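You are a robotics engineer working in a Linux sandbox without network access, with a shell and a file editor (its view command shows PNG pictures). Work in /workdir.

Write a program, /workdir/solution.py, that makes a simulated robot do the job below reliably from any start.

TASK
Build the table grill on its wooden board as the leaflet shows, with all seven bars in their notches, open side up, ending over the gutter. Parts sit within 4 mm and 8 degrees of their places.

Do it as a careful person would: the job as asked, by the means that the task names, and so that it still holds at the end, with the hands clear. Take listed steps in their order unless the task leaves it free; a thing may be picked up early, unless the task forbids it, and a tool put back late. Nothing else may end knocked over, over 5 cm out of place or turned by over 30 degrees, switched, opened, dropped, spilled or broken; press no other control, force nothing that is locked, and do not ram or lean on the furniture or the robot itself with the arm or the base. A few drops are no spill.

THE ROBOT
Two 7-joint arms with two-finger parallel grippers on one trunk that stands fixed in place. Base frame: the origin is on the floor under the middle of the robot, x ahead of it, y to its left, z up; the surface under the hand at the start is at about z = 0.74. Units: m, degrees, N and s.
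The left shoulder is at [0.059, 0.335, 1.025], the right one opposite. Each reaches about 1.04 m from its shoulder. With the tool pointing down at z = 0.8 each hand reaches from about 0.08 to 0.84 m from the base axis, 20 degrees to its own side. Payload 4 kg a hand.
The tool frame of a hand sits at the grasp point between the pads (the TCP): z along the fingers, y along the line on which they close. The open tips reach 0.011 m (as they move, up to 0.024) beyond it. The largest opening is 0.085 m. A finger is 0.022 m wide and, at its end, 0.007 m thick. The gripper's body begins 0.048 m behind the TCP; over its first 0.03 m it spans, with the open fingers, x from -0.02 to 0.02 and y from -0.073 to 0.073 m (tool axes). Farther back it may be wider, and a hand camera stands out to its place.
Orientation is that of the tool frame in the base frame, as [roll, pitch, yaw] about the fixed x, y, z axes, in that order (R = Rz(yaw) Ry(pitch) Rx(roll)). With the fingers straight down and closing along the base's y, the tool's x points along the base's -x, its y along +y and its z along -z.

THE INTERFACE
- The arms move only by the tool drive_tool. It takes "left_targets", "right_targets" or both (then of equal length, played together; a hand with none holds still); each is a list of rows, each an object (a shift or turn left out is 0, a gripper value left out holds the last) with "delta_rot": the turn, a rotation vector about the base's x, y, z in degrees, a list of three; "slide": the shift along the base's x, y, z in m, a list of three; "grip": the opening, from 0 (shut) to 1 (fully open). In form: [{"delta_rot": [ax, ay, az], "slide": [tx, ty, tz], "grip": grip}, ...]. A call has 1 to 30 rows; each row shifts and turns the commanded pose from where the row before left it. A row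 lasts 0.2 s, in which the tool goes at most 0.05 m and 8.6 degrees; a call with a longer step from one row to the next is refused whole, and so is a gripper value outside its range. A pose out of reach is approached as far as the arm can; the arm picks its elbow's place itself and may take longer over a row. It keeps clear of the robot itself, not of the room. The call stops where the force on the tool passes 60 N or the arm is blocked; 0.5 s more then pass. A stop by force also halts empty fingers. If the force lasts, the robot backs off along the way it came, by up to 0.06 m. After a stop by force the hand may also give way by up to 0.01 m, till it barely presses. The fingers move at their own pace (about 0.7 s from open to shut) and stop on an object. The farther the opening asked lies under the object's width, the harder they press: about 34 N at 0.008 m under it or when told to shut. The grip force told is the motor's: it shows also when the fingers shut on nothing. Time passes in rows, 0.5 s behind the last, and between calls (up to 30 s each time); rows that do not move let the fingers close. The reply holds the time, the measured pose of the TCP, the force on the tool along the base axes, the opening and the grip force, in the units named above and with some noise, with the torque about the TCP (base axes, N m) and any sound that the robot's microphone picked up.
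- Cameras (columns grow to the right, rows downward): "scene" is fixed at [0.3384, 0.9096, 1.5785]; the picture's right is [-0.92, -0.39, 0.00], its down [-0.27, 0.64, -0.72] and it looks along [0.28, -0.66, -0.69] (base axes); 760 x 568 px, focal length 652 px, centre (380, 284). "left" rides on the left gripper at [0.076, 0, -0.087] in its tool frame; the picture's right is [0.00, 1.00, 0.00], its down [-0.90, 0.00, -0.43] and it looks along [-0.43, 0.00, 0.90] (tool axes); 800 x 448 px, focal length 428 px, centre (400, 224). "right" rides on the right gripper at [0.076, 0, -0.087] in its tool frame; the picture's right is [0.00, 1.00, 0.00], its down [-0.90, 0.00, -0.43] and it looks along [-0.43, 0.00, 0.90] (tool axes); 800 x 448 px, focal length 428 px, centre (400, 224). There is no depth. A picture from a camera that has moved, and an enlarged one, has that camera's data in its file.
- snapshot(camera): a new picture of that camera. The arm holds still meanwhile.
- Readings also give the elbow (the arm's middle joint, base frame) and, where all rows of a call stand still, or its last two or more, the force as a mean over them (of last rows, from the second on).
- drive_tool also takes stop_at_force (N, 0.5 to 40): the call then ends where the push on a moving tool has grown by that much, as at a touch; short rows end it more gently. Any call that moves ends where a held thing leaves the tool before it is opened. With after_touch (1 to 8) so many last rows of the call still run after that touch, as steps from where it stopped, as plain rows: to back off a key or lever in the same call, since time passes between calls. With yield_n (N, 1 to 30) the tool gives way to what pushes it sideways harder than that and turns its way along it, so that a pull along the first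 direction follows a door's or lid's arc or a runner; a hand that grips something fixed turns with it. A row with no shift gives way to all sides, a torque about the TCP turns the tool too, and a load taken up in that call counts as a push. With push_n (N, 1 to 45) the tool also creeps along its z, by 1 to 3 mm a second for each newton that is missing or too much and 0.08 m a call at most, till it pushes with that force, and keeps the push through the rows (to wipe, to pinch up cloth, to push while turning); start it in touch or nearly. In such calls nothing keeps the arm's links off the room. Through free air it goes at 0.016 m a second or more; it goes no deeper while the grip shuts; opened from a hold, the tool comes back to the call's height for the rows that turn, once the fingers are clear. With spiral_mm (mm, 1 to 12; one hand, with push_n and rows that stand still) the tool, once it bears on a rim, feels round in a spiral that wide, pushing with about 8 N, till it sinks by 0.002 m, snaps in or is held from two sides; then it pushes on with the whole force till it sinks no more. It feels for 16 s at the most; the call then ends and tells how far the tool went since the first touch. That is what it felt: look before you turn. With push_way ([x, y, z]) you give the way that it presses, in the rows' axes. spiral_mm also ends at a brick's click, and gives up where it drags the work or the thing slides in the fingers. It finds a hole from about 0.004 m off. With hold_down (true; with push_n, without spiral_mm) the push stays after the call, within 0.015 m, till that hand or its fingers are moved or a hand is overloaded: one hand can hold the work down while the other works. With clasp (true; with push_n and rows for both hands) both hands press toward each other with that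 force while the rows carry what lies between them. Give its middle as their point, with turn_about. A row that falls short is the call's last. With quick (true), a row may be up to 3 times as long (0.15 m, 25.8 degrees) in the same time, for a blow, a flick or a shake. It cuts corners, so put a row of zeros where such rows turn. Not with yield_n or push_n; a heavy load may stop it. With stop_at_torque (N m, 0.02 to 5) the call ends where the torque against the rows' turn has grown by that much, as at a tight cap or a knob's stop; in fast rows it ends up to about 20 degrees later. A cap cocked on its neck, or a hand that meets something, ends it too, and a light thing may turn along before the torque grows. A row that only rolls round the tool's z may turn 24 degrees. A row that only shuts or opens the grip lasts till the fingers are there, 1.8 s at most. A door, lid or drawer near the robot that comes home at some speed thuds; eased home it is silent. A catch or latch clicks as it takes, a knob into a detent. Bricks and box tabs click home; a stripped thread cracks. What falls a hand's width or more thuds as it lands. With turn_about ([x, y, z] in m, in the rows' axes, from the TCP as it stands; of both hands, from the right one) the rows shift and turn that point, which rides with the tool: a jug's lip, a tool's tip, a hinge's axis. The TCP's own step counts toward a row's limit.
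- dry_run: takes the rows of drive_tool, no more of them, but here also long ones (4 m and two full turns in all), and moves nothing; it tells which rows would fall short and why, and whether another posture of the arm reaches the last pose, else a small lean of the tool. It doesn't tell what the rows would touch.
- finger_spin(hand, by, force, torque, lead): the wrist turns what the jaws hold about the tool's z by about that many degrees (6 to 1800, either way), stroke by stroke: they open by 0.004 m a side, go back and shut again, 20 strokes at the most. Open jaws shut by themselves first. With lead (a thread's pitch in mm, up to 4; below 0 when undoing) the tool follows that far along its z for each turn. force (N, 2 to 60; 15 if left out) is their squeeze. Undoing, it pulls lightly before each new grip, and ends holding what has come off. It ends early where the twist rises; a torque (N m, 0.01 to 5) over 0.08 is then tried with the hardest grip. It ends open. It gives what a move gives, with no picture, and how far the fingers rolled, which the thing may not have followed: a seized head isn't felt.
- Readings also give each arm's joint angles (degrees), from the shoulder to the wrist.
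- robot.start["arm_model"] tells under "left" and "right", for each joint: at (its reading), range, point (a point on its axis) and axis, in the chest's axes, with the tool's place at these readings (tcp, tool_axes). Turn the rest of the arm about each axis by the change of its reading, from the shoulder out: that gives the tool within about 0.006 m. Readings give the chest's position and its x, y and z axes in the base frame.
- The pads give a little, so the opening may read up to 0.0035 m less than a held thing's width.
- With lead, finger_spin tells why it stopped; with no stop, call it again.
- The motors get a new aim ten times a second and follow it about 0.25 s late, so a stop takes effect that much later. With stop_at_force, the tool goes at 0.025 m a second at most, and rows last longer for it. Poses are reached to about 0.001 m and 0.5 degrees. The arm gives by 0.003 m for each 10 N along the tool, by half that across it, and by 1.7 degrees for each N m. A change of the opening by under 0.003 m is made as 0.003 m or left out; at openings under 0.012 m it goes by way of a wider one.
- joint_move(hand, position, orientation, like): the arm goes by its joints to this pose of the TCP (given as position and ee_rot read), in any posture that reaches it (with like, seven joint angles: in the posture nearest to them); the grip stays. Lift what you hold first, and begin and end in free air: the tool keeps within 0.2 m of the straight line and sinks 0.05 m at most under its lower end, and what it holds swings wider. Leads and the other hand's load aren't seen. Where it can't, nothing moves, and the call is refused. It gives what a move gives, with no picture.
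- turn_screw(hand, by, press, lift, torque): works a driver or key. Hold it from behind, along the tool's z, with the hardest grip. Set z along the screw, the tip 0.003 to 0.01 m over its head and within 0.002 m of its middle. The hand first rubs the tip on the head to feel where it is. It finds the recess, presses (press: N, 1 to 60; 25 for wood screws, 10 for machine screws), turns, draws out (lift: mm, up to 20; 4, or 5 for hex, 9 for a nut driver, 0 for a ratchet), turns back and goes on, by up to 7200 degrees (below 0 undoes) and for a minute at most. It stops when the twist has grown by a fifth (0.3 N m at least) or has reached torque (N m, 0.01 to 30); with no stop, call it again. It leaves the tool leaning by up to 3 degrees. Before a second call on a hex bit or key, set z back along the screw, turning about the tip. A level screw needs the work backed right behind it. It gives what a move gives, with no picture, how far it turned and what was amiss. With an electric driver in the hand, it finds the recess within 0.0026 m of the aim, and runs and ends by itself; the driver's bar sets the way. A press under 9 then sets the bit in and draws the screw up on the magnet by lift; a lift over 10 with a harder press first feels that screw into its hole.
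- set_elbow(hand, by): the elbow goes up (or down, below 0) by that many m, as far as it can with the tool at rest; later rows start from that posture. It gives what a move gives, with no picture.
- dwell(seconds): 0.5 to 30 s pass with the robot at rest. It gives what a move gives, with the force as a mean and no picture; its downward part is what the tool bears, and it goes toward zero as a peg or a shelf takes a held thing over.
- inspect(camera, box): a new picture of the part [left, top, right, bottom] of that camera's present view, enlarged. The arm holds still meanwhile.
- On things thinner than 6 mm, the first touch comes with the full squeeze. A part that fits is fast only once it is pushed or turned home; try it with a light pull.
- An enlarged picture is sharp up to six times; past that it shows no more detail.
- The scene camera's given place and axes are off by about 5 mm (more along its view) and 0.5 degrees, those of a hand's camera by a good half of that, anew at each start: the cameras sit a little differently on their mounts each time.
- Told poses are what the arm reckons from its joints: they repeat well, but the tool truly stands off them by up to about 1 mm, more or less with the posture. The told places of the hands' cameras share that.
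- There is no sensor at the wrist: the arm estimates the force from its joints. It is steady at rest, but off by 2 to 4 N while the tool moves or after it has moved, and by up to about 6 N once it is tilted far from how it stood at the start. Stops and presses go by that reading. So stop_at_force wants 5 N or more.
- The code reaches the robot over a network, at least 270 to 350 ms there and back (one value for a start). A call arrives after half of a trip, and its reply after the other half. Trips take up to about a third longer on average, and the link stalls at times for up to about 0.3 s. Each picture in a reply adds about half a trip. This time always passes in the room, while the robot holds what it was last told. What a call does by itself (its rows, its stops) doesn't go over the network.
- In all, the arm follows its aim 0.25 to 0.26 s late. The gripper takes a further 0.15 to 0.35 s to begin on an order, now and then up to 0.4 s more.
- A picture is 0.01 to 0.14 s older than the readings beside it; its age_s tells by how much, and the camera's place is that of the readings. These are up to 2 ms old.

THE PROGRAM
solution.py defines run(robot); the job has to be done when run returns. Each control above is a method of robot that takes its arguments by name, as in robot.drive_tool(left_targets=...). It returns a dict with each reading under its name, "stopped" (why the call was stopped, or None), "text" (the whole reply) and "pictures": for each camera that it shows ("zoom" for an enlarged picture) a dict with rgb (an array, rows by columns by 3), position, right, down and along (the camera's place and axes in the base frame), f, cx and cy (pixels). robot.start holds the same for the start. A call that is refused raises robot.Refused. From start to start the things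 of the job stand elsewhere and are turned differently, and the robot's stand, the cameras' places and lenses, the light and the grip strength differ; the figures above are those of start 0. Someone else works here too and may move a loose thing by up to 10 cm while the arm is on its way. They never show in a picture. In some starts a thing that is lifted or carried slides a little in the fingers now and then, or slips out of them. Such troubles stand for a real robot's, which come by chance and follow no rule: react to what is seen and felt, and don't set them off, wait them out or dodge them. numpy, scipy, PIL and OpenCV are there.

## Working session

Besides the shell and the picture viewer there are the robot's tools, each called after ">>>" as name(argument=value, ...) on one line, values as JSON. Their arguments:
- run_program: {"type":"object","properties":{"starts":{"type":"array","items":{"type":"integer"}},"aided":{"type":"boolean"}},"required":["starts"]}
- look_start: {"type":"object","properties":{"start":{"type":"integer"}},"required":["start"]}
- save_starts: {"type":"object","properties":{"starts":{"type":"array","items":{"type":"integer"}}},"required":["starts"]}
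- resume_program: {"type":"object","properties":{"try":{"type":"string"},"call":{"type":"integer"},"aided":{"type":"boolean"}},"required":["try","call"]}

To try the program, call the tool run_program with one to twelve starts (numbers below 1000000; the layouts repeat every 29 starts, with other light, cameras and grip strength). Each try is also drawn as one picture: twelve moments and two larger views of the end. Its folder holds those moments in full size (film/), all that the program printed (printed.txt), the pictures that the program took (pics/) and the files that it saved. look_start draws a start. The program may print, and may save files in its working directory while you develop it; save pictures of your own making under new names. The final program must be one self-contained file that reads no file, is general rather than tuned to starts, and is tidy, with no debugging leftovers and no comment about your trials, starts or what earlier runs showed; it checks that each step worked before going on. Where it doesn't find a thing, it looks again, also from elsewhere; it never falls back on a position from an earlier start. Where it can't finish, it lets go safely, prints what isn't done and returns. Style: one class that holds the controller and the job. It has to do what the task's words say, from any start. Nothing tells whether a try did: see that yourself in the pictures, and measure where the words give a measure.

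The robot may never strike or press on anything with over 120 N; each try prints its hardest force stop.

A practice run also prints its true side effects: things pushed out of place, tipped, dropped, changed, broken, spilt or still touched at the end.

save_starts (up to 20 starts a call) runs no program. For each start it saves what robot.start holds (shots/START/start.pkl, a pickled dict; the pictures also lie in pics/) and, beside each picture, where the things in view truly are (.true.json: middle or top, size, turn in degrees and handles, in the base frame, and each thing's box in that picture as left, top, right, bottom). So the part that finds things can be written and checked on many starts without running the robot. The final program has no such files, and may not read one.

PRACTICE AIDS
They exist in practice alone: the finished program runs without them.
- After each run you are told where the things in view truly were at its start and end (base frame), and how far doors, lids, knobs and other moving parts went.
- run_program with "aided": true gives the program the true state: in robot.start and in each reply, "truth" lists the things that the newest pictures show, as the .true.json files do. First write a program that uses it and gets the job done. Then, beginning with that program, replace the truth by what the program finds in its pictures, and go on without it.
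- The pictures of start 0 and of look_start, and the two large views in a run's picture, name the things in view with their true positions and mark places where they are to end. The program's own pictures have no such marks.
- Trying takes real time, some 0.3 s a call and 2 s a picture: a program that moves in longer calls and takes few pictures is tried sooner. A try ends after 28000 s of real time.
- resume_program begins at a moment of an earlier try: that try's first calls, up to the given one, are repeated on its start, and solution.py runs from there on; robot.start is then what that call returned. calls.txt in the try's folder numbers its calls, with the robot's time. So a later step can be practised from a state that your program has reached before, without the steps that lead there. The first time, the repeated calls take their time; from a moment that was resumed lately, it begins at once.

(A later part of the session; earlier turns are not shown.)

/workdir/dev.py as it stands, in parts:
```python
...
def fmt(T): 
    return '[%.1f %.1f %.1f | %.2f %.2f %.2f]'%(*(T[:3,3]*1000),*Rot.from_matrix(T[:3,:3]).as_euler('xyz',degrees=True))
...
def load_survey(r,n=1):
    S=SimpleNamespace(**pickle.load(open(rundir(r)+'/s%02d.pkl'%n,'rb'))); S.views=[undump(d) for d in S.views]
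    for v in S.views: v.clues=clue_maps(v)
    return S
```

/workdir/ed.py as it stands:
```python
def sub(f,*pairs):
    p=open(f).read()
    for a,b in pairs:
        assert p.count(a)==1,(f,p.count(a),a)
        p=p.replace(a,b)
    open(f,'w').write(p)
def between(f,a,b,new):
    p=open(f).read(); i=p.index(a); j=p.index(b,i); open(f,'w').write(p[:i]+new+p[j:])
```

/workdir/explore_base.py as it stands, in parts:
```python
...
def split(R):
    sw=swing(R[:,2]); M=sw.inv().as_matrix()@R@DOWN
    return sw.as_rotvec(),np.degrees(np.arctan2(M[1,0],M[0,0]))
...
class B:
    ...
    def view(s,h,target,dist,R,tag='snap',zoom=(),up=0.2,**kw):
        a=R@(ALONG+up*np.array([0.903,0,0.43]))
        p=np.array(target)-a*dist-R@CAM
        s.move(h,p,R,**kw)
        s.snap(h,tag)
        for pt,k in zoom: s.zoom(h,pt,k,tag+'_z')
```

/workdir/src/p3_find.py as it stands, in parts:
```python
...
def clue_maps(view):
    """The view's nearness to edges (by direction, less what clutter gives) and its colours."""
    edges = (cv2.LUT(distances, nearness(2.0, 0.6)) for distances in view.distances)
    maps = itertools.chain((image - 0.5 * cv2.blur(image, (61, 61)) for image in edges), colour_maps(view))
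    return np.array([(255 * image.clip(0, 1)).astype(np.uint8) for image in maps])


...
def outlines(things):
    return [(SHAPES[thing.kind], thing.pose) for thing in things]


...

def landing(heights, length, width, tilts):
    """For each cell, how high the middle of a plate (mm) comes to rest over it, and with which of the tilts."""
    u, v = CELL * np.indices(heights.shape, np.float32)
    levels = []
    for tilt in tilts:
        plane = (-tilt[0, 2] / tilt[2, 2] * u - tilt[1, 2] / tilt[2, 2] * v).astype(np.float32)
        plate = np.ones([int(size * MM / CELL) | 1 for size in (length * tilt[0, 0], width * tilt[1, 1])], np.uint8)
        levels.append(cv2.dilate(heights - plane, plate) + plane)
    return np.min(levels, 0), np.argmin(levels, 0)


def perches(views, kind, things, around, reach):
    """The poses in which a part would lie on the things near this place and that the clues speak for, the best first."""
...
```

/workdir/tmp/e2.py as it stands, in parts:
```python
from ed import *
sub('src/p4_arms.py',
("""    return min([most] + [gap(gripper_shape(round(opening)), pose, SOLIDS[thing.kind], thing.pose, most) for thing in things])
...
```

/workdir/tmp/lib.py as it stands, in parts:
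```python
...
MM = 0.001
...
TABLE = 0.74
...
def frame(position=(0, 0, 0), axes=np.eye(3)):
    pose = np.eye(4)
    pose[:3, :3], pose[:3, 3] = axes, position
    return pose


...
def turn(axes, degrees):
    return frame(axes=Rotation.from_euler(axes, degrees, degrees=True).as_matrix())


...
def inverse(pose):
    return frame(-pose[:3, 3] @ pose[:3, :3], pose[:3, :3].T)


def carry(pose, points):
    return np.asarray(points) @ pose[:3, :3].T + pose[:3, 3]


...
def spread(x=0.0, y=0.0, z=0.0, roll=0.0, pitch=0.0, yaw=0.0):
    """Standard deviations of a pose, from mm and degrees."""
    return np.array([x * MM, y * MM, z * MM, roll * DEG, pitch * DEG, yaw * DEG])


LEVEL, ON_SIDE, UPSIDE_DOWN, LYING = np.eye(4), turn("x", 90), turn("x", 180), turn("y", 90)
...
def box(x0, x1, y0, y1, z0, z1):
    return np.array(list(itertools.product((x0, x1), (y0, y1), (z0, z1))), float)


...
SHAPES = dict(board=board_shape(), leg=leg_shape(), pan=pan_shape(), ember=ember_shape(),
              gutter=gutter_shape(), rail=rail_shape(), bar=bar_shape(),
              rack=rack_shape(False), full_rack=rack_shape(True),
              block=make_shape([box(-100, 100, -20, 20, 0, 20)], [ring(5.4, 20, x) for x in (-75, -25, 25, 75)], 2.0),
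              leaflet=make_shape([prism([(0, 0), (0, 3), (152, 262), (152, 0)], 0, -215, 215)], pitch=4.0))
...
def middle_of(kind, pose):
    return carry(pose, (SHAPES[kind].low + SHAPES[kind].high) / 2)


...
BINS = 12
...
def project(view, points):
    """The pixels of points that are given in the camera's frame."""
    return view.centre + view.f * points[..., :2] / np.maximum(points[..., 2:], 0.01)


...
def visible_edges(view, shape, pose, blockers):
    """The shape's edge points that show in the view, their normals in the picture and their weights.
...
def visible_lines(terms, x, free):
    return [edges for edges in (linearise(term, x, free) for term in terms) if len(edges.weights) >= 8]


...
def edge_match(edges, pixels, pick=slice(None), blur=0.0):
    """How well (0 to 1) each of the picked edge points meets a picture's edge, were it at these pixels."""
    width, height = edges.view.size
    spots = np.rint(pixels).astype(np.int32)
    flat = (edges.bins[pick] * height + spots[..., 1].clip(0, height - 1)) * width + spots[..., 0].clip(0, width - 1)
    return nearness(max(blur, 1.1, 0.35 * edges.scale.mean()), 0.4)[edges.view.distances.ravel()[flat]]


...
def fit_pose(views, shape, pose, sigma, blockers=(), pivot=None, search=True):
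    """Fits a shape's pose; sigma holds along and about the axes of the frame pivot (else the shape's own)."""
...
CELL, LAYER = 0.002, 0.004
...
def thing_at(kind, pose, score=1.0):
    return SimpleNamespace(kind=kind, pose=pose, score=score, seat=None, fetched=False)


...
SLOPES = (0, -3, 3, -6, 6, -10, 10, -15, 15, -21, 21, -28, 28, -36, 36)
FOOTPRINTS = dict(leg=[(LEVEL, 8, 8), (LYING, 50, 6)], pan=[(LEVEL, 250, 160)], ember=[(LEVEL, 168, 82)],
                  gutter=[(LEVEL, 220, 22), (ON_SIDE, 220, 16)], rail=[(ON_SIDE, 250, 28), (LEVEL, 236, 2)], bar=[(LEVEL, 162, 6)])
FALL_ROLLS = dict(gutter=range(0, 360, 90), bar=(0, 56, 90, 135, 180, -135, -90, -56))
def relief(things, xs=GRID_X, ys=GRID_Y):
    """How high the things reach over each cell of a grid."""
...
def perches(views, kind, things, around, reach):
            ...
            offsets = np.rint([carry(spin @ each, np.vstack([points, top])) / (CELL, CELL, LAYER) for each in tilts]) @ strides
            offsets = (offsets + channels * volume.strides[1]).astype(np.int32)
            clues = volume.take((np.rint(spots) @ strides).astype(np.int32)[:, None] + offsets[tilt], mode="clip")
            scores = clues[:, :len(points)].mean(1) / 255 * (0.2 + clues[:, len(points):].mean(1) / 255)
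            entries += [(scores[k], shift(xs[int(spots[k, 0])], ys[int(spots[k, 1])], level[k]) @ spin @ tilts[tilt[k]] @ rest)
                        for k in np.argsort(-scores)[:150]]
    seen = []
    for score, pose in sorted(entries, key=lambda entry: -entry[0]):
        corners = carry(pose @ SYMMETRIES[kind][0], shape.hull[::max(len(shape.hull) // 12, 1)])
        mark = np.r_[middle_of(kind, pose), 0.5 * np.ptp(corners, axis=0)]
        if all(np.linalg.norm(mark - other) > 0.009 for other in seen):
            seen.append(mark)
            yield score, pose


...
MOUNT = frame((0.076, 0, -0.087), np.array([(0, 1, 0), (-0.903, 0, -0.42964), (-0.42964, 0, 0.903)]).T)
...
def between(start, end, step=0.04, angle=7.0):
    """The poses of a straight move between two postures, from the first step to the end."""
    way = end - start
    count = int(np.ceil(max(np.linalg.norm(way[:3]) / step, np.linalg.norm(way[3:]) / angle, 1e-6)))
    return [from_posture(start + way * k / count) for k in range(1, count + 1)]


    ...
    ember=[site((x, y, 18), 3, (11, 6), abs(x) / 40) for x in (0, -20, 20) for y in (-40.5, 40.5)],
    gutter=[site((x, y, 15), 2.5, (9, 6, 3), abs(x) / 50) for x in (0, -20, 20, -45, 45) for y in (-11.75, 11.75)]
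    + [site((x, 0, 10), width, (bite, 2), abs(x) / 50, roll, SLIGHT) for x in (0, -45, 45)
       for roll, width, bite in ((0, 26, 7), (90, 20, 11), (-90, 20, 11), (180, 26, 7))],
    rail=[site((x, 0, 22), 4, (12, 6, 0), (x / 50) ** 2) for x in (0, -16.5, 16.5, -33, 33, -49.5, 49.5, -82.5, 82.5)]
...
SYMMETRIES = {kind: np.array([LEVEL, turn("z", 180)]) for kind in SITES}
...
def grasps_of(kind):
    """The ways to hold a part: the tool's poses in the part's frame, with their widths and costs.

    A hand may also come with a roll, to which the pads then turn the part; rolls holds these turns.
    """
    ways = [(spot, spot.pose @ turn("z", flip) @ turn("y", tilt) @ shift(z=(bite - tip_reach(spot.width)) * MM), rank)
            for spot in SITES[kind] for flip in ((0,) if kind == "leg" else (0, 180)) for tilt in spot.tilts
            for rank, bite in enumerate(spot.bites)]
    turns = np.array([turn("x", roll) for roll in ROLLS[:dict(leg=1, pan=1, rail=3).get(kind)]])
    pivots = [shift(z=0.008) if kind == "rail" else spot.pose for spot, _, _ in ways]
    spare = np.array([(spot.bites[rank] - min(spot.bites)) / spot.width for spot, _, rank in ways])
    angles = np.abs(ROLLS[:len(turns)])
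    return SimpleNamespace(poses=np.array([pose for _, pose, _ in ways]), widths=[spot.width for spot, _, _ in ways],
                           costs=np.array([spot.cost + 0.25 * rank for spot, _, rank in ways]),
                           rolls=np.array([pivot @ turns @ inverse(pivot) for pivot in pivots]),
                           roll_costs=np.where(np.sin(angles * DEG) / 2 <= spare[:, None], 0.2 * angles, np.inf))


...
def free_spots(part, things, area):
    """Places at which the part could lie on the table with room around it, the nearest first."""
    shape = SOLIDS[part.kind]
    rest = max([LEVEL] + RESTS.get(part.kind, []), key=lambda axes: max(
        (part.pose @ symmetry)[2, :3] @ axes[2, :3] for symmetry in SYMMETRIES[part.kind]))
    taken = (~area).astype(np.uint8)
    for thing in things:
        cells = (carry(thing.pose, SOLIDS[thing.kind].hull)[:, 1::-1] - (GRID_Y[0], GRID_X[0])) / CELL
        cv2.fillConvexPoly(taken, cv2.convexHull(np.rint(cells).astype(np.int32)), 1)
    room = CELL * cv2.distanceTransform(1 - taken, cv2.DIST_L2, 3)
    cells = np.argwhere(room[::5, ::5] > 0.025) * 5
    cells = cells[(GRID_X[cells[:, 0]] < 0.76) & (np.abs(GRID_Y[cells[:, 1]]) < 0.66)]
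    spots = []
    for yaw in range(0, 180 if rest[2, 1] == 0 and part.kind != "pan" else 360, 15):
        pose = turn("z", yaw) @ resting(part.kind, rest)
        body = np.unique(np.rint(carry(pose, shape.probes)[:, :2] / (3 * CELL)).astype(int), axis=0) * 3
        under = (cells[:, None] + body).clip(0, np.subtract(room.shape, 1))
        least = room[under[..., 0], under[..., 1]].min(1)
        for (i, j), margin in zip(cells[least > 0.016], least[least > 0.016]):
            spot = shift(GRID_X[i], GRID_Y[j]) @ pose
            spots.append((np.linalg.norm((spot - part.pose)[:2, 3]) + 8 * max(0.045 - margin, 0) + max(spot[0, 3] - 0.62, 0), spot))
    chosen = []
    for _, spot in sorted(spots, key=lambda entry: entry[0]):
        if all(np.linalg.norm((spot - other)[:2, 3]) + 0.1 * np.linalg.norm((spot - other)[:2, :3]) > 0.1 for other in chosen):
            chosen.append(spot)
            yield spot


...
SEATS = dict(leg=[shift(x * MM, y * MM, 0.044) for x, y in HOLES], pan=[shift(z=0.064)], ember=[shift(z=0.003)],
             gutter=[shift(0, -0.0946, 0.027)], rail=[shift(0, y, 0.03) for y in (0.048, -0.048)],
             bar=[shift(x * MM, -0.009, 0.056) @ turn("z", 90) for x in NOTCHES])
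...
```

View /workdir/tmp/m1.png

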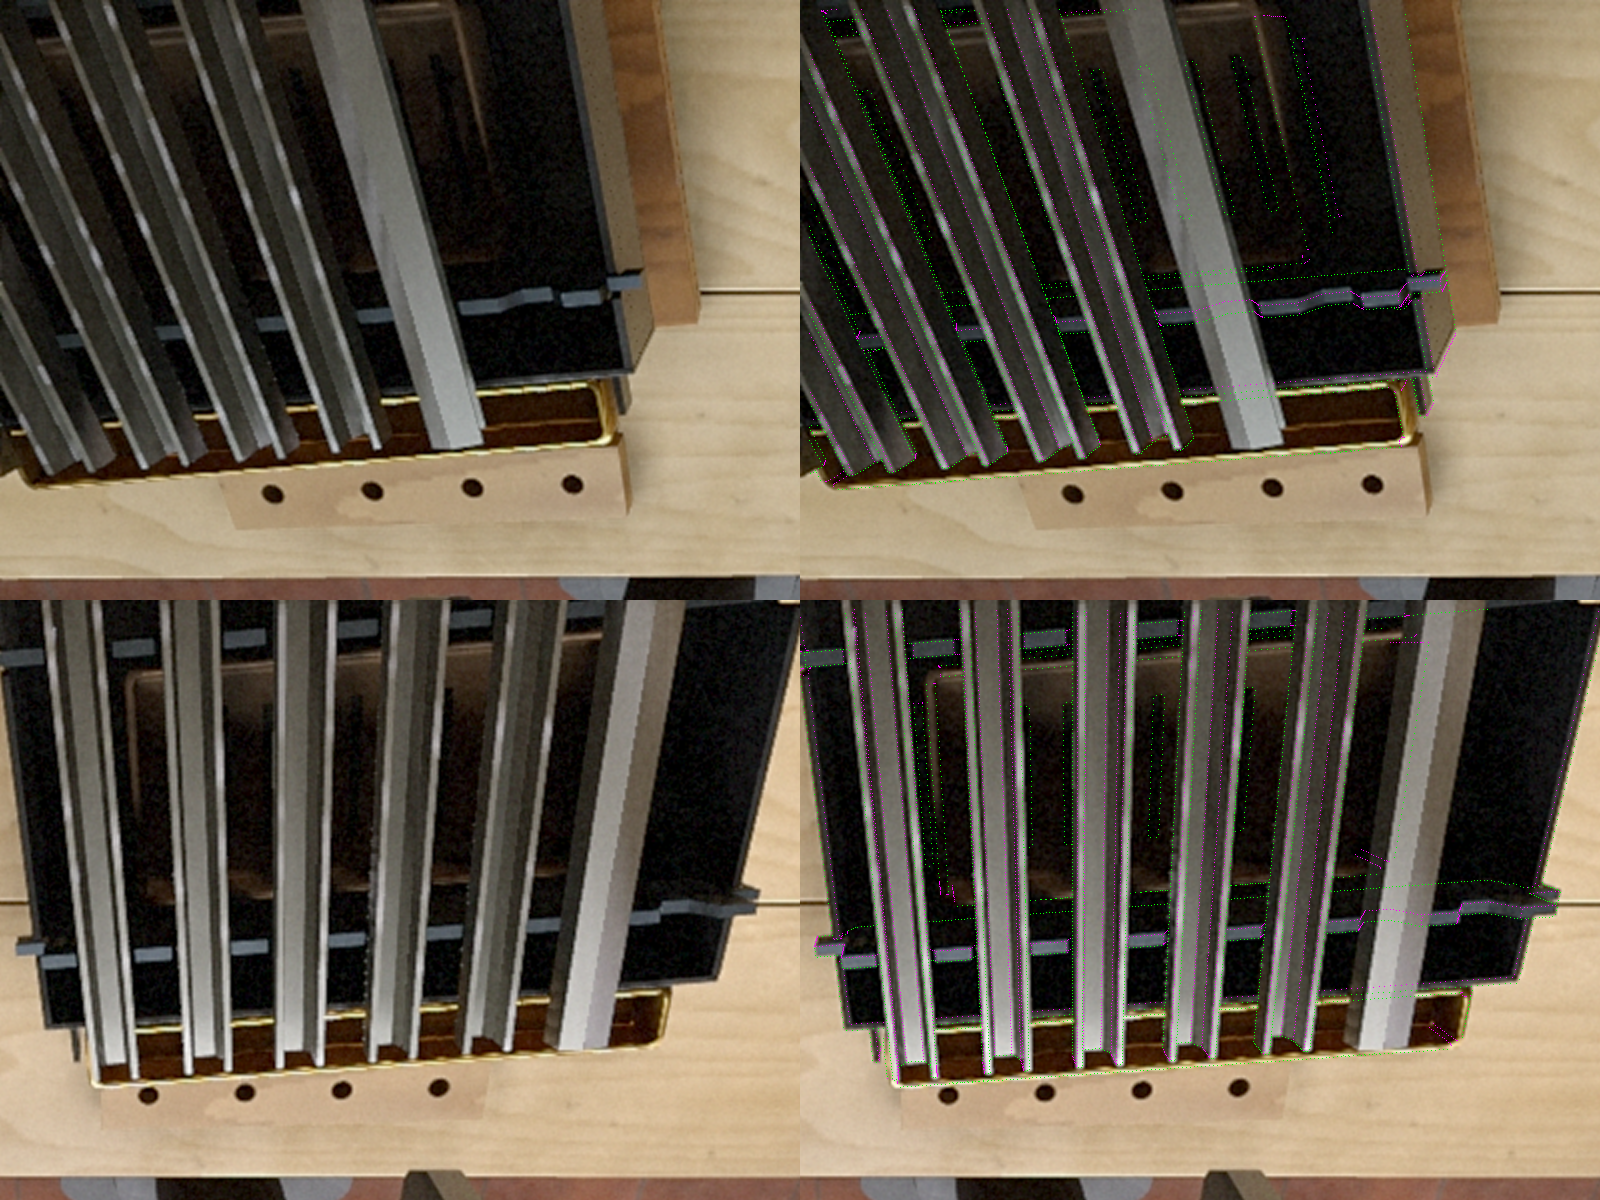

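```bash
cd /workdir && PYTHONPATH=. python3 - <<'E'
from ed import *
f='src/p3_find.py'
sub(f,('''def landing(heights''','''def unexplained(view, things):
    """A copy of the view with its clues, in which the edges of these things count for nothing."""
    known = np.ones(view.distances.shape, np.uint8)
    for k, (shape, pose) in enumerate(outlines(things)):
        seen = inverse(view.eye) @ pose
        index, normals, _ = visible_edges(view, shape, seen, outlines(things[:k] + things[k + 1:]))
        columns, rows = np.rint(project(view, carry(seen, shape.points[index]))).astype(int).T
        for aside in (-1.3, 0, 1.3):
            known[np.rint(np.arctan2(normals[:, 1], normals[:, 0]) / np.pi * BINS + aside).astype(int) % BINS, rows, columns] = 0
    copy = SimpleNamespace(**vars(view), news=np.array([cv2.distanceTransform(image, cv2.DIST_L2, 3) > 4 for image in known]))
    copy.clues = clue_maps(view)
    copy.clues[:BINS] *= copy.news
    return copy


def landing(heights'''))
E
cat > tmp/t20.py <<'E'
from dev import *
S=load_survey('016_start34',int(sys.argv[1]))
things=S.things
pan=[t for t in things if t.kind=='pan'][0]
around=(pan.pose@SEATS['bar'][5])[:3,3]
t0=time.time()
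V=[unexplained(v,things) for v in S.views]
print(time.time()-t0)
C=list(itertools.islice(perches(V,'bar',things,around,0.13),10))
print(time.time()-t0)
for s,p in C: print(round(s,3),fmt(inverse(pan.pose)@p))
E
./py tmp/t20.py 2;./py tmp/t20.py 3; ./py tmp/t20.py 4
```

```text
0.9274606704711914
3.3803775310516357
0.223 [63.1 -20.8 58.9 | -0.00 -6.00 94.43]
0.221 [67.1 -45.2 56.0 | 0.00 0.00 91.43]
0.219 [67.2 -19.1 59.2 | 0.00 -6.00 88.43]
0.216 [0.4 -1.8 76.2 | 0.00 -3.00 97.43]
0.214 [69.8 -11.3 65.0 | 0.00 0.00 88.43]
0.206 [68.0 -9.2 60.2 | 0.00 -6.00 88.43]
0.197 [12.3 -2.7 76.2 | 0.00 -3.00 100.43]
0.195 [63.8 -10.8 60.0 | -0.00 -6.00 94.43]
0.188 [2.8 4.1 75.6 | -0.00 -6.00 103.43]
0.187 [-50.0 20.3 72.0 | -0.00 -36.00 94.43]
0.9396049976348877
3.2191834449768066
0.325 [66.6 -27.1 52.5 | 0.00 36.00 94.47]
0.315 [67.7 -13.1 62.7 | 0.00 6.00 91.47]
0.286 [67.9 -35.2 57.7 | 0.00 36.00 91.47]
0.286 [67.2 -19.1 59.2 | 0.00 -6.00 88.47]
0.27 [66.1 -33.1 49.6 | 0.00 28.00 91.47]
0.267 [66.6 -1.0 65.8 | 0.00 -10.00 88.47]
0.263 [69.7 -13.3 65.0 | 0.00 0.00 88.47]
0.262 [60.5 -2.5 64.1 | -0.00 -10.00 97.47]
0.246 [64.9 -23.0 58.7 | -0.00 -6.00 94.47]
0.242 [54.4 -4.1 71.2 | -0.00 -6.00 94.47]
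0.9281699657440186
3.2755510807037354
0.329 [-1.8 -3.5 72.0 | 0.00 0.00 94.36]
0.312 [-9.8 -2.9 74.5 | 0.00 10.00 97.36]
0.291 [-3.3 2.6 75.7 | -0.00 -3.00 103.36]
0.29 [-9.9 -4.9 72.0 | 0.00 0.00 97.36]
0.29 [-15.6 -0.4 76.2 | -0.00 -3.00 106.36]
0.286 [-16.0 -30.4 56.3 | 0.00 36.00 94.36]
0.284 [-0.8 8.5 76.2 | -0.00 -3.00 94.36]
0.279 [-0.8 -15.6 72.0 | 0.00 0.00 94.36]
0.272 [-31.5 0.9 76.2 | -0.00 -3.00 103.36]
0.272 [-9.3 3.1 76.2 | -0.00 -3.00 97.36]
```

```bash
cd /workdir && PYTHONPATH=. python3 - <<'E'
from ed import *
f='src/p3_find.py'
sub(f,('''FOOTPRINTS = dict(leg=[(LEVEL, 8, 8), (LYING, 50, 6)], pan=[(LEVEL, 250, 160)], ember=[(LEVEL, 168, 82)],
                  gutter=[(LEVEL, 220, 22), (ON_SIDE, 220, 16)], rail=[(ON_SIDE, 250, 28), (LEVEL, 236, 2)], bar=[(LEVEL, 162, 6)])''',
'''FOOTPRINTS = dict(leg=[(LEVEL, 4, 4), (LYING, 44, 4)], pan=[(LEVEL, 240, 150)], ember=[(LEVEL, 160, 74)],
                  gutter=[(LEVEL, 212, 16), (ON_SIDE, 212, 12)], rail=[(ON_SIDE, 240, 24), (LEVEL, 230, 2)], bar=[(LEVEL, 152, 4)])'''),
('''        corners = carry(pose @ SYMMETRIES[kind][0], shape.hull[::max(len(shape.hull) // 12, 1)])
        mark = np.r_[middle_of(kind, pose), 0.5 * np.ptp(corners, axis=0)]
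        if all(np.linalg.norm(mark - other) > 0.009 for other in seen):
            seen.append(mark)
            yield score, pose
''','''        if all(apart(kind, pose, other) > 0.007 for other in seen):
            seen.append(pose)
            yield pose


def apart(kind, pose, other):
    """About how far the part's outline at one pose lies from that at the other."""
    a, b = (carry(each, SHAPES[kind].hull) for each in (pose, other))
    return np.linalg.norm(a[:, None] - b, axis=-1).min(1).mean()


def evidence(views, shape, pose, blockers):
    """How much new edge the pictures show where the shape has edges, less how much they lack."""
    terms = [(view, shape, lambda x, seen=inverse(view.eye) @ pose: seen, blockers) for view in views]
    total = 0.0
    for edges in visible_lines(terms, np.zeros(1), [0]):
        match = edge_match(edges, edges.pixels) - 0.35
        columns, rows = np.rint(edges.pixels).astype(int).T
        total += edges.weights @ np.where(edges.view.news[edges.bins, rows, columns], match, np.minimum(match, 0))
    return total


def rolled(kind, pose):
    """The part at this place with each of its sides up."""
    middle = frame((SHAPES[kind].low + SHAPES[kind].high) / 2)
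    return [pose @ middle @ turn("x", roll) @ inverse(middle) for roll in FALL_ROLLS.get(kind, [0])]


def likeliest(views, kind, poses, things, sigma):
    """The part's fits from these poses, the one with most evidence first."""
    fits = [fit_pose(views, SHAPES[kind], pose, sigma, outlines(things), frame(middle_of(kind, pose), pose[:3, :3])) for pose in poses]
    for seen in fits:
        seen.evidence = evidence(views, SHAPES[kind], seen.pose, outlines(things))
    return sorted(fits, key=lambda seen: -seen.evidence)


def find_fallen(views, kind, things, around, guesses):
    """The best fit of a part that lies any way up near this place, also on other things."""
    views = [unexplained(view, things) for view in views]
    poses = guesses + list(itertools.islice(perches(views, kind, things, around, 0.13), 12))
    sigma = spread(3, 3, 3, *dict(leg=(5, 5, 0), pan=(2, 2, 2), ember=(3, 2, 2)).get(kind, (8, 2, 2)))
    fits = likeliest(views, kind, poses, things, sigma)
    return likeliest(views, kind, [pose for seen in fits[:2] for pose in rolled(kind, seen.pose)], things, sigma)[0]
'''),
('''seat=None, fetched=False)''','''seat=None, fetched=False, fallen=False)'''))
f='src/p4_arms.py'
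between(f,'''    taken = (~area).astype(np.uint8)''','''    cells = np.argwhere(room''','''    room = CELL * cv2.distanceTransform((area & (relief(things) < TABLE + MM)).astype(np.uint8), cv2.DIST_L2, 3)
''')
sub(f,('''    return SimpleNamespace(poses=np.array([pose for _, pose, _ in ways]), widths=[spot.width for spot, _, _ in ways],
                           costs=np.array([spot.cost + 0.25 * rank for spot, _, rank in ways]),''',
'''    poses = np.array([pose for _, pose, _ in ways])
    ends = np.array([carry(inverse(pose @ MOUNT), box(-114, 114, 0, 0, 15, 15) * MM) for pose in poses])
    blind = (kind == "gutter") & (np.abs(ends[..., 1]) > 0.46 * ends[..., 2]).all(1)
    return SimpleNamespace(poses=poses, widths=[spot.width for spot, _, _ in ways],
                           costs=np.array([spot.cost + 0.25 * rank for spot, _, rank in ways]) + 1.5 * blind,'''),
('''    A hand may also come with a roll, to which the pads then turn the part; rolls holds these turns.
''','''    A hand may also come with a roll, to which the pads then turn the part; rolls holds these turns.
    The gutter is best held so that the hand's camera sees one of its ends.
'''),
('''for x in (0, -20, 20, -45, 45) for y in (-11.75, 11.75)]''','''for x in (0, -20, 20, -36, 36, -50, 50) for y in (-11.75, 11.75)]'''),
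('''for x in (0, -45, 45)
       for roll''','''for x in (0, -48, 48)
       for roll'''))
E
cat > tmp/t22.py <<'E'
from dev import *
g=grasps_of('gutter')
for p,c,w in zip(g.poses,g.costs,g.widths):
    if c<1.3 and w==2.5 and p[1,3]>0: print(fmt(p),round(c,2))
S=load_survey('016_start34',int(sys.argv[1]))
things=S.things
pan=[t for t in things if t.kind=='pan'][0]
around=(pan.pose@SEATS['bar'][5])[:3,3]
import lib
_l=lib.likeliest
def l(*a):
    r=_l(*a)
    for s in r: print('%.0f q%.2f w%.2f'%(s.evidence,s.quality,s.weakest),fmt(inverse(pan.pose)@frame(middle_of('bar',s.pose),s.pose[:3,:3])))
    print(time.time()-t0); return r
lib.likeliest=l
t0=time.time()
find_fallen(S.views,'bar',things,around,[pan.pose@SEATS['bar'][k] for k in (5,6)])
E
./py tmp/t22.py 2
```

```text
[-13.3 11.8 22.7 | 180.00 60.00 180.00] 0.0
[-15.9 11.8 24.2 | 180.00 60.00 180.00] 0.25
[-18.5 11.8 25.7 | 180.00 60.00 180.00] 0.5
[-11.7 11.8 24.9 | 180.00 50.00 180.00] 0.0
[-14.0 11.8 26.8 | 180.00 50.00 180.00] 0.25
[-16.3 11.8 28.7 | 180.00 50.00 180.00] 0.5
[-9.9 11.8 26.7 | 180.00 40.00 180.00] 0.0
[-11.8 11.8 29.0 | 180.00 40.00 180.00] 0.25
[-13.7 11.8 31.3 | 180.00 40.00 180.00] 0.5
[-7.7 11.8 28.3 | 180.00 30.00 180.00] 0.0
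[-9.2 11.8 30.9 | 180.00 30.00 180.00] 0.25
[-10.7 11.8 33.5 | 180.00 30.00 180.00] 0.5
[11.7 11.8 24.9 | 180.00 -50.00 180.00] 0.0
[14.0 11.8 26.8 | 180.00 -50.00 180.00] 0.25
[16.3 11.8 28.7 | 180.00 -50.00 180.00] 0.5
[13.3 11.8 22.7 | 180.00 -60.00 180.00] 0.0
[15.9 11.8 24.2 | 180.00 -60.00 180.00] 0.25
[18.5 11.8 25.7 | 180.00 -60.00 180.00] 0.5
[13.3 11.8 22.7 | 180.00 60.00 0.00] 0.0
[15.9 11.8 24.2 | 180.00 60.00 0.00] 0.25
[18.5 11.8 25.7 | 180.00 60.00 0.00] 0.5
[11.7 11.8 24.9 | 180.00 50.00 0.00] 0.0
[14.0 11.8 26.8 | 180.00 50.00 0.00] 0.25
[16.3 11.8 28.7 | 180.00 50.00 0.00] 0.5
[9.9 11.8 26.7 | 180.00 40.00 0.00] 0.0
[11.8 11.8 29.0 | 180.00 40.00 0.00] 0.25
[13.7 11.8 31.3 | 180.00 40.00 0.00] 0.5
[7.7 11.8 28.3 | 180.00 30.00 0.00] 0.0
[9.2 11.8 30.9 | 180.00 30.00 0.00] 0.25
[10.7 11.8 33.5 | 180.00 30.00 0.00] 0.5
[-11.7 11.7 24.9 | 180.00 -50.00 0.00] 0.0
[-14.0 11.7 26.8 | 180.00 -50.00 0.00] 0.25
[-16.3 11.7 28.7 | 180.00 -50.00 0.00] 0.5
[-13.3 11.7 22.7 | 180.00 -60.00 0.00] 0.0
[-15.9 11.7 24.2 | 180.00 -60.00 0.00] 0.25
[-18.5 11.7 25.7 | 180.00 -60.00 0.00] 0.5
[-33.3 11.8 22.7 | 180.00 60.00 180.00] 0.4
[-35.9 11.8 24.2 | 180.00 60.00 180.00] 0.65
[-38.5 11.8 25.7 | 180.00 60.00 180.00] 0.9
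[-31.7 11.8 24.9 | 180.00 50.00 180.00] 0.4
[-34.0 11.8 26.8 | 180.00 50.00 180.00] 0.65
[-36.3 11.8 28.7 | 180.00 50.00 180.00] 0.9
[-29.9 11.8 26.7 | 180.00 40.00 180.00] 0.4
[-31.8 11.8 29.0 | 180.00 40.00 180.00] 0.65
[-33.7 11.8 31.3 | 180.00 40.00 180.00] 0.9
[-27.7 11.8 28.3 | 180.00 30.00 180.00] 0.4
[-29.2 11.8 30.9 | 180.00 30.00 180.00] 0.65
[-30.7 11.8 33.5 | 180.00 30.00 180.00] 0.9
[-10.1 11.8 26.7 | 180.00 -40.00 180.00] 0.4
[-8.2 11.8 29.0 | 180.00 -40.00 180.00] 0.65
[-6.3 11.8 31.3 | 180.00 -40.00 180.00] 0.9
[-8.3 11.8 24.9 | 180.00 -50.00 180.00] 0.4
[-6.0 11.8 26.8 | 180.00 -50.00 180.00] 0.65
[-3.7 11.8 28.7 | 180.00 -50.00 180.00] 0.9
[-6.7 11.8 22.7 | 180.00 -60.00 180.00] 0.4
[-4.1 11.8 24.2 | 180.00 -60.00 180.00] 0.65
[-1.5 11.8 25.7 | 180.00 -60.00 180.00] 0.9
[-6.7 11.8 22.7 | 180.00 60.00 0.00] 0.4
[-4.1 11.8 24.2 | 180.00 60.00 0.00] 0.65
[-1.5 11.8 25.7 | 180.00 60.00 0.00] 0.9
[-8.3 11.8 24.9 | 180.00 50.00 0.00] 0.4
[-6.0 11.8 26.8 | 180.00 50.00 0.00] 0.65
[-3.7 11.8 28.7 | 180.00 50.00 0.00] 0.9
[-10.1 11.8 26.7 | 180.00 40.00 0.00] 0.4
[-8.2 11.8 29.0 | 180.00 40.00 0.00] 0.65
[-6.3 11.8 31.3 | 180.00 40.00 0.00] 0.9
[-12.3 11.8 28.3 | 180.00 30.00 0.00] 0.4
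[-10.8 11.8 30.9 | 180.00 30.00 0.00] 0.65
[-9.3 11.8 33.5 | 180.00 30.00 0.00] 0.9
[-13.7 11.8 32.2 | 180.00 20.00 0.00] 0.65
[-12.7 11.8 35.0 | 180.00 20.00 0.00] 0.9
[-33.3 11.7 22.7 | 180.00 -60.00 0.00] 0.4
[-35.9 11.7 24.2 | 180.00 -60.00 0.00] 0.65
[-38.5 11.7 25.7 | 180.00 -60.00 0.00] 0.9
[6.7 11.8 22.7 | 180.00 60.00 180.00] 0.4
[4.1 11.8 24.2 | 180.00 60.00 180.00] 0.65
[1.5 11.8 25.7 | 180.00 60.00 180.00] 0.9
[8.3 11.8 24.9 | 180.00 50.00 180.00] 0.4
[6.0 11.8 26.8 | 180.00 50.00 180.00] 0.65
[3.7 11.8 28.7 | 180.00 50.00 180.00] 0.9
[10.1 11.8 26.7 | 180.00 40.00 180.00] 0.4
[8.2 11.8 29.0 | 180.00 40.00 180.00] 0.65
[6.3 11.8 31.3 | 180.00 40.00 180.00] 0.9
[12.3 11.8 28.3 | 180.00 30.00 180.00] 0.4
[10.8 11.8 30.9 | 180.00 30.00 180.00] 0.65
[9.3 11.8 33.5 | 180.00 30.00 180.00] 0.9
[13.7 11.8 32.2 | 180.00 20.00 180.00] 0.65
[12.7 11.8 35.0 | 180.00 20.00 180.00] 0.9
[33.3 11.8 22.7 | 180.00 -60.00 180.00] 0.4
[35.9 11.8 24.2 | 180.00 -60.00 180.00] 0.65
[38.5 11.8 25.7 | 180.00 -60.00 180.00] 0.9
[33.3 11.8 22.7 | 180.00 60.00 0.00] 0.4
[35.9 11.8 24.2 | 180.00 60.00 0.00] 0.65
[38.5 11.8 25.7 | 180.00 60.00 0.00] 0.9
[31.7 11.8 24.9 | 180.00 50.00 0.00] 0.4
[34.0 11.8 26.8 | 180.00 50.00 0.00] 0.65
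[36.3 11.8 28.7 | 180.00 50.00 0.00] 0.9
[29.9 11.8 26.7 | 180.00 40.00 0.00] 0.4
[31.8 11.8 29.0 | 180.00 40.00 0.00] 0.65
[33.7 11.8 31.3 | 180.00 40.00 0.00] 0.9
[27.7 11.8 28.3 | 180.00 30.00 0.00] 0.4
[29.2 11.8 30.9 | 180.00 30.00 0.00] 0.65
[30.7 11.8 33.5 | 180.00 30.00 0.00] 0.9
[10.1 11.7 26.7 | 180.00 -40.00 0.00] 0.4
[8.2 11.7 29.0 | 180.00 -40.00 0.00] 0.65
[6.3 11.7 31.3 | 180.00 -40.00 0.00] 0.9
[8.3 11.7 24.9 | 180.00 -50.00 0.00] 0.4
[6.0 11.7 26.8 | 180.00 -50.00 0.00] 0.65
[3.7 11.7 28.7 | 180.00 -50.00 0.00] 0.9
[6.7 11.7 22.7 | 180.00 -60.00 0.00] 0.4
[4.1 11.7 24.2 | 180.00 -60.00 0.00] 0.65
[1.5 11.7 25.7 | 180.00 -60.00 0.00] 0.9
[-49.3 11.8 22.7 | 180.00 60.00 180.00] 0.72
[-51.9 11.8 24.2 | 180.00 60.00 180.00] 0.97
[-54.5 11.8 25.7 | 180.00 60.00 180.00] 1.22
[-47.7 11.8 24.9 | 180.00 50.00 180.00] 0.72
[-50.0 11.8 26.8 | 180.00 50.00 180.00] 0.97
[-52.3 11.8 28.7 | 180.00 50.00 180.00] 1.22
[-45.9 11.8 26.7 | 180.00 40.00 180.00] 0.72
[-47.8 11.8 29.0 | 180.00 40.00 180.00] 0.97
[-49.7 11.8 31.3 | 180.00 40.00 180.00] 1.22
[-43.7 11.8 28.3 | 180.00 30.00 180.00] 0.72
[-45.2 11.8 30.9 | 180.00 30.00 180.00] 0.97
[-46.7 11.8 33.5 | 180.00 30.00 180.00] 1.22
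[-41.2 11.8 29.4 | 180.00 20.00 180.00] 0.72
[-42.3 11.8 32.2 | 180.00 20.00 180.00] 0.97
[-43.3 11.8 35.0 | 180.00 20.00 180.00] 1.22
[-30.8 11.8 29.4 | 180.00 -20.00 180.00] 0.72
[-29.7 11.8 32.2 | 180.00 -20.00 180.00] 0.97
[-28.7 11.8 35.0 | 180.00 -20.00 180.00] 1.22
[-28.3 11.8 28.3 | 180.00 -30.00 180.00] 0.72
[-26.8 11.8 30.9 | 180.00 -30.00 180.00] 0.97
[-25.3 11.8 33.5 | 180.00 -30.00 180.00] 1.22
[-26.1 11.8 26.7 | 180.00 -40.00 180.00] 0.72
[-24.2 11.8 29.0 | 180.00 -40.00 180.00] 0.97
[-22.3 11.8 31.3 | 180.00 -40.00 180.00] 1.22
[-24.3 11.8 24.9 | 180.00 -50.00 180.00] 0.72
[-22.0 11.8 26.8 | 180.00 -50.00 180.00] 0.97
[-19.7 11.8 28.7 | 180.00 -50.00 180.00] 1.22
[-22.7 11.8 22.7 | 180.00 -60.00 180.00] 0.72
[-20.1 11.8 24.2 | 180.00 -60.00 180.00] 0.97
[-17.5 11.8 25.7 | 180.00 -60.00 180.00] 1.22
[-22.7 11.8 22.7 | 180.00 60.00 0.00] 0.72
[-20.1 11.8 24.2 | 180.00 60.00 0.00] 0.97
[-17.5 11.8 25.7 | 180.00 60.00 0.00] 1.22
[-24.3 11.8 24.9 | 180.00 50.00 0.00] 0.72
[-22.0 11.8 26.8 | 180.00 50.00 0.00] 0.97
[-19.7 11.8 28.7 | 180.00 50.00 0.00] 1.22
[-26.1 11.8 26.7 | 180.00 40.00 0.00] 0.72
[-24.2 11.8 29.0 | 180.00 40.00 0.00] 0.97
[-22.3 11.8 31.3 | 180.00 40.00 0.00] 1.22
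[-28.3 11.8 28.3 | 180.00 30.00 0.00] 0.72
[-26.8 11.8 30.9 | 180.00 30.00 0.00] 0.97
[-25.3 11.8 33.5 | 180.00 30.00 0.00] 1.22
[-30.8 11.8 29.4 | 180.00 20.00 0.00] 0.72
[-29.7 11.8 32.2 | 180.00 20.00 0.00] 0.97
[-28.7 11.8 35.0 | 180.00 20.00 0.00] 1.22
[22.7 11.8 22.7 | 180.00 60.00 180.00] 0.72
[20.1 11.8 24.2 | 180.00 60.00 180.00] 0.97
[17.5 11.8 25.7 | 180.00 60.00 180.00] 1.22
[24.3 11.8 24.9 | 180.00 50.00 180.00] 0.72
[22.0 11.8 26.8 | 180.00 50.00 180.00] 0.97
[19.7 11.8 28.7 | 180.00 50.00 180.00] 1.22
[26.1 11.8 26.7 | 180.00 40.00 180.00] 0.72
[24.2 11.8 29.0 | 180.00 40.00 180.00] 0.97
[22.3 11.8 31.3 | 180.00 40.00 180.00] 1.22
[28.3 11.8 28.3 | 180.00 30.00 180.00] 0.72
[26.8 11.8 30.9 | 180.00 30.00 180.00] 0.97
[25.3 11.8 33.5 | 180.00 30.00 180.00] 1.22
[30.8 11.8 29.4 | 180.00 20.00 180.00] 0.72
[29.7 11.8 32.2 | 180.00 20.00 180.00] 0.97
[28.7 11.8 35.0 | 180.00 20.00 180.00] 1.22
[49.3 11.8 22.7 | 180.00 60.00 0.00] 0.72
[51.9 11.8 24.2 | 180.00 60.00 0.00] 0.97
[54.5 11.8 25.7 | 180.00 60.00 0.00] 1.22
[47.7 11.8 24.9 | 180.00 50.00 0.00] 0.72
[50.0 11.8 26.8 | 180.00 50.00 0.00] 0.97
[52.3 11.8 28.7 | 180.00 50.00 0.00] 1.22
[45.9 11.8 26.7 | 180.00 40.00 0.00] 0.72
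[47.8 11.8 29.0 | 180.00 40.00 0.00] 0.97
[49.7 11.8 31.3 | 180.00 40.00 0.00] 1.22
[43.7 11.8 28.3 | 180.00 30.00 0.00] 0.72
[45.2 11.8 30.9 | 180.00 30.00 0.00] 0.97
[46.7 11.8 33.5 | 180.00 30.00 0.00] 1.22
[41.2 11.8 29.4 | 180.00 20.00 0.00] 0.72
[42.3 11.8 32.2 | 180.00 20.00 0.00] 0.97
[43.3 11.8 35.0 | 180.00 20.00 0.00] 1.22
[30.8 11.8 29.4 | 180.00 -20.00 0.00] 0.72
[29.7 11.8 32.2 | 180.00 -20.00 0.00] 0.97
[28.7 11.7 35.0 | 180.00 -20.00 0.00] 1.22
[28.3 11.7 28.3 | 180.00 -30.00 0.00] 0.72
[26.8 11.7 30.9 | 180.00 -30.00 0.00] 0.97
[25.3 11.7 33.5 | 180.00 -30.00 0.00] 1.22
[26.1 11.7 26.7 | 180.00 -40.00 0.00] 0.72
[24.2 11.7 29.0 | 180.00 -40.00 0.00] 0.97
[22.3 11.7 31.3 | 180.00 -40.00 0.00] 1.22
[24.3 11.7 24.9 | 180.00 -50.00 0.00] 0.72
[22.0 11.7 26.8 | 180.00 -50.00 0.00] 0.97
[19.7 11.7 28.7 | 180.00 -50.00 0.00] 1.22
[22.7 11.7 22.7 | 180.00 -60.00 0.00] 0.72
[20.1 11.7 24.2 | 180.00 -60.00 0.00] 0.97
[17.5 11.7 25.7 | 180.00 -60.00 0.00] 1.22
[-63.3 11.8 22.7 | 180.00 60.00 180.00] 1.0
[-65.9 11.8 24.2 | 180.00 60.00 180.00] 1.25
[-61.7 11.8 24.9 | 180.00 50.00 180.00] 1.0
[-64.0 11.8 26.8 | 180.00 50.00 180.00] 1.25
[-59.9 11.8 26.7 | 180.00 40.00 180.00] 1.0
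[-61.8 11.8 29.0 | 180.00 40.00 180.00] 1.25
[-57.7 11.8 28.3 | 180.00 30.00 180.00] 1.0
[-59.2 11.8 30.9 | 180.00 30.00 180.00] 1.25
[-55.2 11.8 29.4 | 180.00 20.00 180.00] 1.0
[-56.3 11.8 32.2 | 180.00 20.00 180.00] 1.25
[-52.7 11.8 30.1 | 180.00 10.00 180.00] 1.0
[-53.2 11.8 33.0 | 180.00 10.00 180.00] 1.25
[-50.0 11.8 30.3 | 180.00 0.00 180.00] 1.0
[-50.0 11.8 33.3 | 180.00 0.00 180.00] 1.25
[-47.3 11.8 30.1 | 180.00 -10.00 180.00] 1.0
[-46.8 11.8 33.0 | 180.00 -10.00 180.00] 1.25
[-44.8 11.8 29.4 | 180.00 -20.00 180.00] 1.0
[-43.7 11.8 32.2 | 180.00 -20.00 180.00] 1.25
[-42.3 11.8 28.3 | 180.00 -30.00 180.00] 1.0
[-40.8 11.8 30.9 | 180.00 -30.00 180.00] 1.25
[-40.1 11.8 26.7 | 180.00 -40.00 180.00] 1.0
[-38.2 11.8 29.0 | 180.00 -40.00 180.00] 1.25
[-38.3 11.8 24.9 | 180.00 -50.00 180.00] 1.0
[-36.0 11.8 26.8 | 180.00 -50.00 180.00] 1.25
[-36.7 11.8 22.7 | 180.00 -60.00 180.00] 1.0
[-34.1 11.8 24.2 | 180.00 -60.00 180.00] 1.25
[-36.7 11.8 22.7 | 180.00 60.00 0.00] 1.0
[-34.1 11.8 24.2 | 180.00 60.00 0.00] 1.25
[-38.3 11.8 24.9 | 180.00 50.00 0.00] 1.0
[-36.0 11.8 26.8 | 180.00 50.00 0.00] 1.25
[-40.1 11.8 26.7 | 180.00 40.00 0.00] 1.0
[-38.2 11.8 29.0 | 180.00 40.00 0.00] 1.25
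[-42.3 11.8 28.3 | 180.00 30.00 0.00] 1.0
[-40.8 11.8 30.9 | 180.00 30.00 0.00] 1.25
[-44.8 11.8 29.4 | 180.00 20.00 0.00] 1.0
[-43.7 11.8 32.2 | 180.00 20.00 0.00] 1.25
[-46.8 11.8 33.0 | 180.00 10.00 0.00] 1.25
[36.7 11.8 22.7 | 180.00 60.00 180.00] 1.0
[34.1 11.8 24.2 | 180.00 60.00 180.00] 1.25
[38.3 11.8 24.9 | 180.00 50.00 180.00] 1.0
[36.0 11.8 26.8 | 180.00 50.00 180.00] 1.25
[40.1 11.8 26.7 | 180.00 40.00 180.00] 1.0
[38.2 11.8 29.0 | 180.00 40.00 180.00] 1.25
[42.3 11.8 28.3 | 180.00 30.00 180.00] 1.0
[40.8 11.8 30.9 | 180.00 30.00 180.00] 1.25
[44.8 11.8 29.4 | 180.00 20.00 180.00] 1.0
[43.7 11.8 32.2 | 180.00 20.00 180.00] 1.25
[46.8 11.8 33.0 | 180.00 10.00 180.00] 1.25
[63.3 11.8 22.7 | 180.00 60.00 0.00] 1.0
[65.9 11.8 24.2 | 180.00 60.00 0.00] 1.25
[61.7 11.8 24.9 | 180.00 50.00 0.00] 1.0
[64.0 11.8 26.8 | 180.00 50.00 0.00] 1.25
[59.9 11.8 26.7 | 180.00 40.00 0.00] 1.0
[61.8 11.8 29.0 | 180.00 40.00 0.00] 1.25
[57.7 11.8 28.3 | 180.00 30.00 0.00] 1.0
[59.2 11.8 30.9 | 180.00 30.00 0.00] 1.25
[55.2 11.8 29.4 | 180.00 20.00 0.00] 1.0
[56.3 11.8 32.2 | 180.00 20.00 0.00] 1.25
[52.7 11.8 30.1 | 180.00 10.00 0.00] 1.0
[53.2 11.8 33.0 | 180.00 10.00 0.00] 1.25
[50.0 11.8 30.3 | 180.00 0.00 0.00] 1.0
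[50.0 11.8 33.3 | 180.00 0.00 0.00] 1.25
[47.3 11.8 30.1 | 180.00 -10.00 0.00] 1.0
[46.8 11.8 33.0 | 180.00 -10.00 0.00] 1.25
[44.8 11.8 29.4 | 180.00 -20.00 0.00] 1.0
[43.7 11.8 32.2 | 180.00 -20.00 0.00] 1.25
[42.3 11.7 28.3 | 180.00 -30.00 0.00] 1.0
[40.8 11.7 30.9 | 180.00 -30.00 0.00] 1.25
[40.1 11.7 26.7 | 180.00 -40.00 0.00] 1.0
[38.2 11.7 29.0 | 180.00 -40.00 0.00] 1.25
[38.3 11.7 24.9 | 180.00 -50.00 0.00] 1.0
[36.0 11.7 26.8 | 180.00 -50.00 0.00] 1.25
[36.7 11.7 22.7 | 180.00 -60.00 0.00] 1.0
[34.1 11.7 24.2 | 180.00 -60.00 0.00] 1.25
127 q0.54 w0.39 [67.5 -9.4 70.5 | 6.23 -1.69 90.99]
105 q0.50 w0.29 [67.4 -13.7 70.7 | 5.71 -1.35 90.90]
58 q0.44 w0.33 [64.9 -9.9 64.6 | -6.23 -0.41 90.48]
29 q0.49 w0.40 [68.2 -19.0 69.3 | 6.08 -4.28 92.46]
-34 q0.36 w0.05 [67.9 -43.7 70.0 | 5.75 -1.64 91.08]
-88 q0.42 w0.34 [-0.2 -3.2 78.1 | 6.86 -0.85 96.44]
-127 q0.36 w0.07 [-47.9 13.4 77.8 | -11.27 -36.21 97.33]
-134 q0.36 w0.32 [13.7 -1.5 78.2 | -0.39 3.15 98.21]
-146 q0.28 w0.15 [69.7 -3.5 71.8 | 5.70 5.13 93.17]
-162 q0.33 w0.27 [1.6 -1.6 81.4 | -0.62 -6.97 102.48]
-211 q0.35 w0.29 [-10.2 -3.5 80.1 | 3.19 -0.43 105.38]
-218 q0.32 w0.26 [5.8 -2.6 80.8 | -3.27 1.37 103.59]
-231 q0.30 w0.17 [87.9 -6.5 65.0 | 2.23 1.61 89.43]
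-240 q0.23 w0.18 [51.8 -21.1 75.5 | -8.00 -7.65 103.17]
7.589072942733765
574 q0.81 w0.77 [64.8 -9.5 66.1 | 105.58 -0.05 90.21]
574 q0.81 w0.77 [64.8 -9.4 66.1 | 105.57 -0.04 90.21]
355 q0.64 w0.60 [66.8 -8.5 72.2 | 119.09 -0.37 90.46]
348 q0.64 w0.60 [66.8 -8.4 72.3 | 118.61 -0.43 90.47]
330 q0.64 w0.58 [66.2 -9.3 71.3 | -64.51 0.07 90.16]
329 q0.64 w0.57 [66.2 -9.3 71.3 | -64.49 0.06 90.16]
317 q0.63 w0.56 [66.2 -9.3 71.3 | -65.50 0.12 90.14]
316 q0.63 w0.56 [66.2 -9.2 71.3 | -65.46 0.12 90.14]
310 q0.60 w0.53 [65.8 -9.1 71.8 | -178.86 -1.13 90.87]
298 q0.60 w0.52 [65.8 -9.2 71.9 | -178.77 -1.25 90.89]
292 q0.60 w0.44 [67.0 -9.1 69.0 | -125.12 -0.99 90.78]
289 q0.59 w0.44 [67.0 -9.4 69.0 | -125.19 -0.98 90.79]
121 q0.49 w0.40 [65.4 -13.1 68.3 | 41.80 -0.03 90.29]
110 q0.53 w0.34 [67.3 -9.5 70.9 | 5.64 -1.38 90.88]
103 q0.45 w0.23 [65.3 -6.0 68.4 | 40.79 0.19 90.14]
98 q0.51 w0.30 [67.4 -13.7 70.9 | 5.67 -1.29 90.88]
12.50021481513977
```

```bash
cd /workdir && python3 - <<'E'
import re,glob,collections
D=collections.defaultdict(list); M=collections.defaultdict(list); H=collections.defaultdict(list); U=collections.defaultdict(list)
for f in glob.glob('runs/016_start*/log.txt'):
    L=open(f).read().split('\n')
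    for i,l in enumerate(L):
        m=re.search(r'fit#\d+ (\w+) free q ([\d.]+) w ([\d.]+)',l)
        if m:
            D[m[1]].append((float(m[2]),float(m[3]))); mm=re.search(r'MISFIT \w+ \[(.*?)\]',L[i+1]); M[m[1]].append([float(x) for x in mm[1].split()])
            for j in range(i-1,0,-1):
                if 'MISFIT' in L[j]: H[m[1]].append([float(x) for x in re.search(r'MISFIT \w+ \[(.*?)\]',L[j])[1].split()]); break
        m=re.search(r'fit#\d+ (\w+) q ([\d.]+) w ([\d.]+)',l)
        if m: U[m[1]].append((float(m[2]),float(m[3])))
import numpy as np
np.set_printoptions(precision=2,suppress=True,linewidth=200)
for k in D:
    p=lambda a:np.percentile(a,[0,10,50,100],axis=0).T.ravel()
    q=lambda a:np.percentile(a,[50,90,100],axis=0).T.ravel()
    print(k,len(D[k]),'free q,w',p(D[k]),'misfit',q(M[k]),'held',q(H[k]),'sizeup',p(U[k]))
E
```

```text
leg 28 free q,w [0.51 0.55 0.6  0.7  0.39 0.47 0.54 0.66] misfit [0.5  0.8  0.9  0.1  0.26 0.5 ] held [0.5  0.83 1.3  0.2  0.5  0.6 ] sizeup [0.54 0.62 0.67 0.76 0.51 0.58 0.65 0.75]
pan 7 free q,w [0.64 0.65 0.68 0.72 0.53 0.55 0.58 0.68] misfit [1.   1.7  2.   0.4  0.54 0.6 ] held [0.8  1.28 1.4  0.8  1.28 1.4 ] sizeup [0.64 0.66 0.72 0.75 0.62 0.64 0.69 0.74]
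ember 7 free q,w [0.61 0.66 0.75 0.78 0.53 0.57 0.67 0.7 ] misfit [0.7  1.54 2.5  0.5  0.54 0.6 ] held [0.9 1.6 2.2 0.4 0.8 1.1] sizeup [0.58 0.6  0.66 0.78 0.41 0.44 0.53 0.71]
gutter 7 free q,w [0.6  0.63 0.73 0.79 0.52 0.54 0.65 0.72] misfit [1.3  2.1  2.1  1.   1.64 2.3 ] held [0.9  1.46 1.7  1.7  2.3  2.9 ] sizeup [0.62 0.67 0.77 0.92 0.52 0.62 0.72 0.91]
rail 14 free q,w [0.51 0.53 0.66 0.76 0.2  0.23 0.46 0.69] misfit [0.65 0.87 0.9  0.55 0.98 1.2 ] held [0.8  1.07 1.2  0.8  1.25 2.  ] sizeup [0.57 0.63 0.68 0.77 0.34 0.34 0.45 0.63]
bar 47 free q,w [0.62 0.64 0.72 0.87 0.23 0.32 0.53 0.82] misfit [0.5  1.1  1.6  0.3  1.04 2.  ] held [0.7  1.14 1.8  0.4  1.14 1.9 ] sizeup [0.4  0.6  0.71 0.84 0.36 0.56 0.68 0.83]
```

```bash
cd /workdir && git status 2>/dev/null | head -3; wc -l src/*.py; diff -q src tmp/src016
```

```text
   73 src/p0_head.py
  214 src/p1_shapes.py
  241 src/p2_vision.py
  294 src/p3_find.py
  307 src/p4_arms.py
  547 src/p5_job.py
 1676 total
Files src/p2_vision.py and tmp/src016/p2_vision.py differ
Files src/p3_find.py and tmp/src016/p3_find.py differ
Files src/p4_arms.py and tmp/src016/p4_arms.py differ
```

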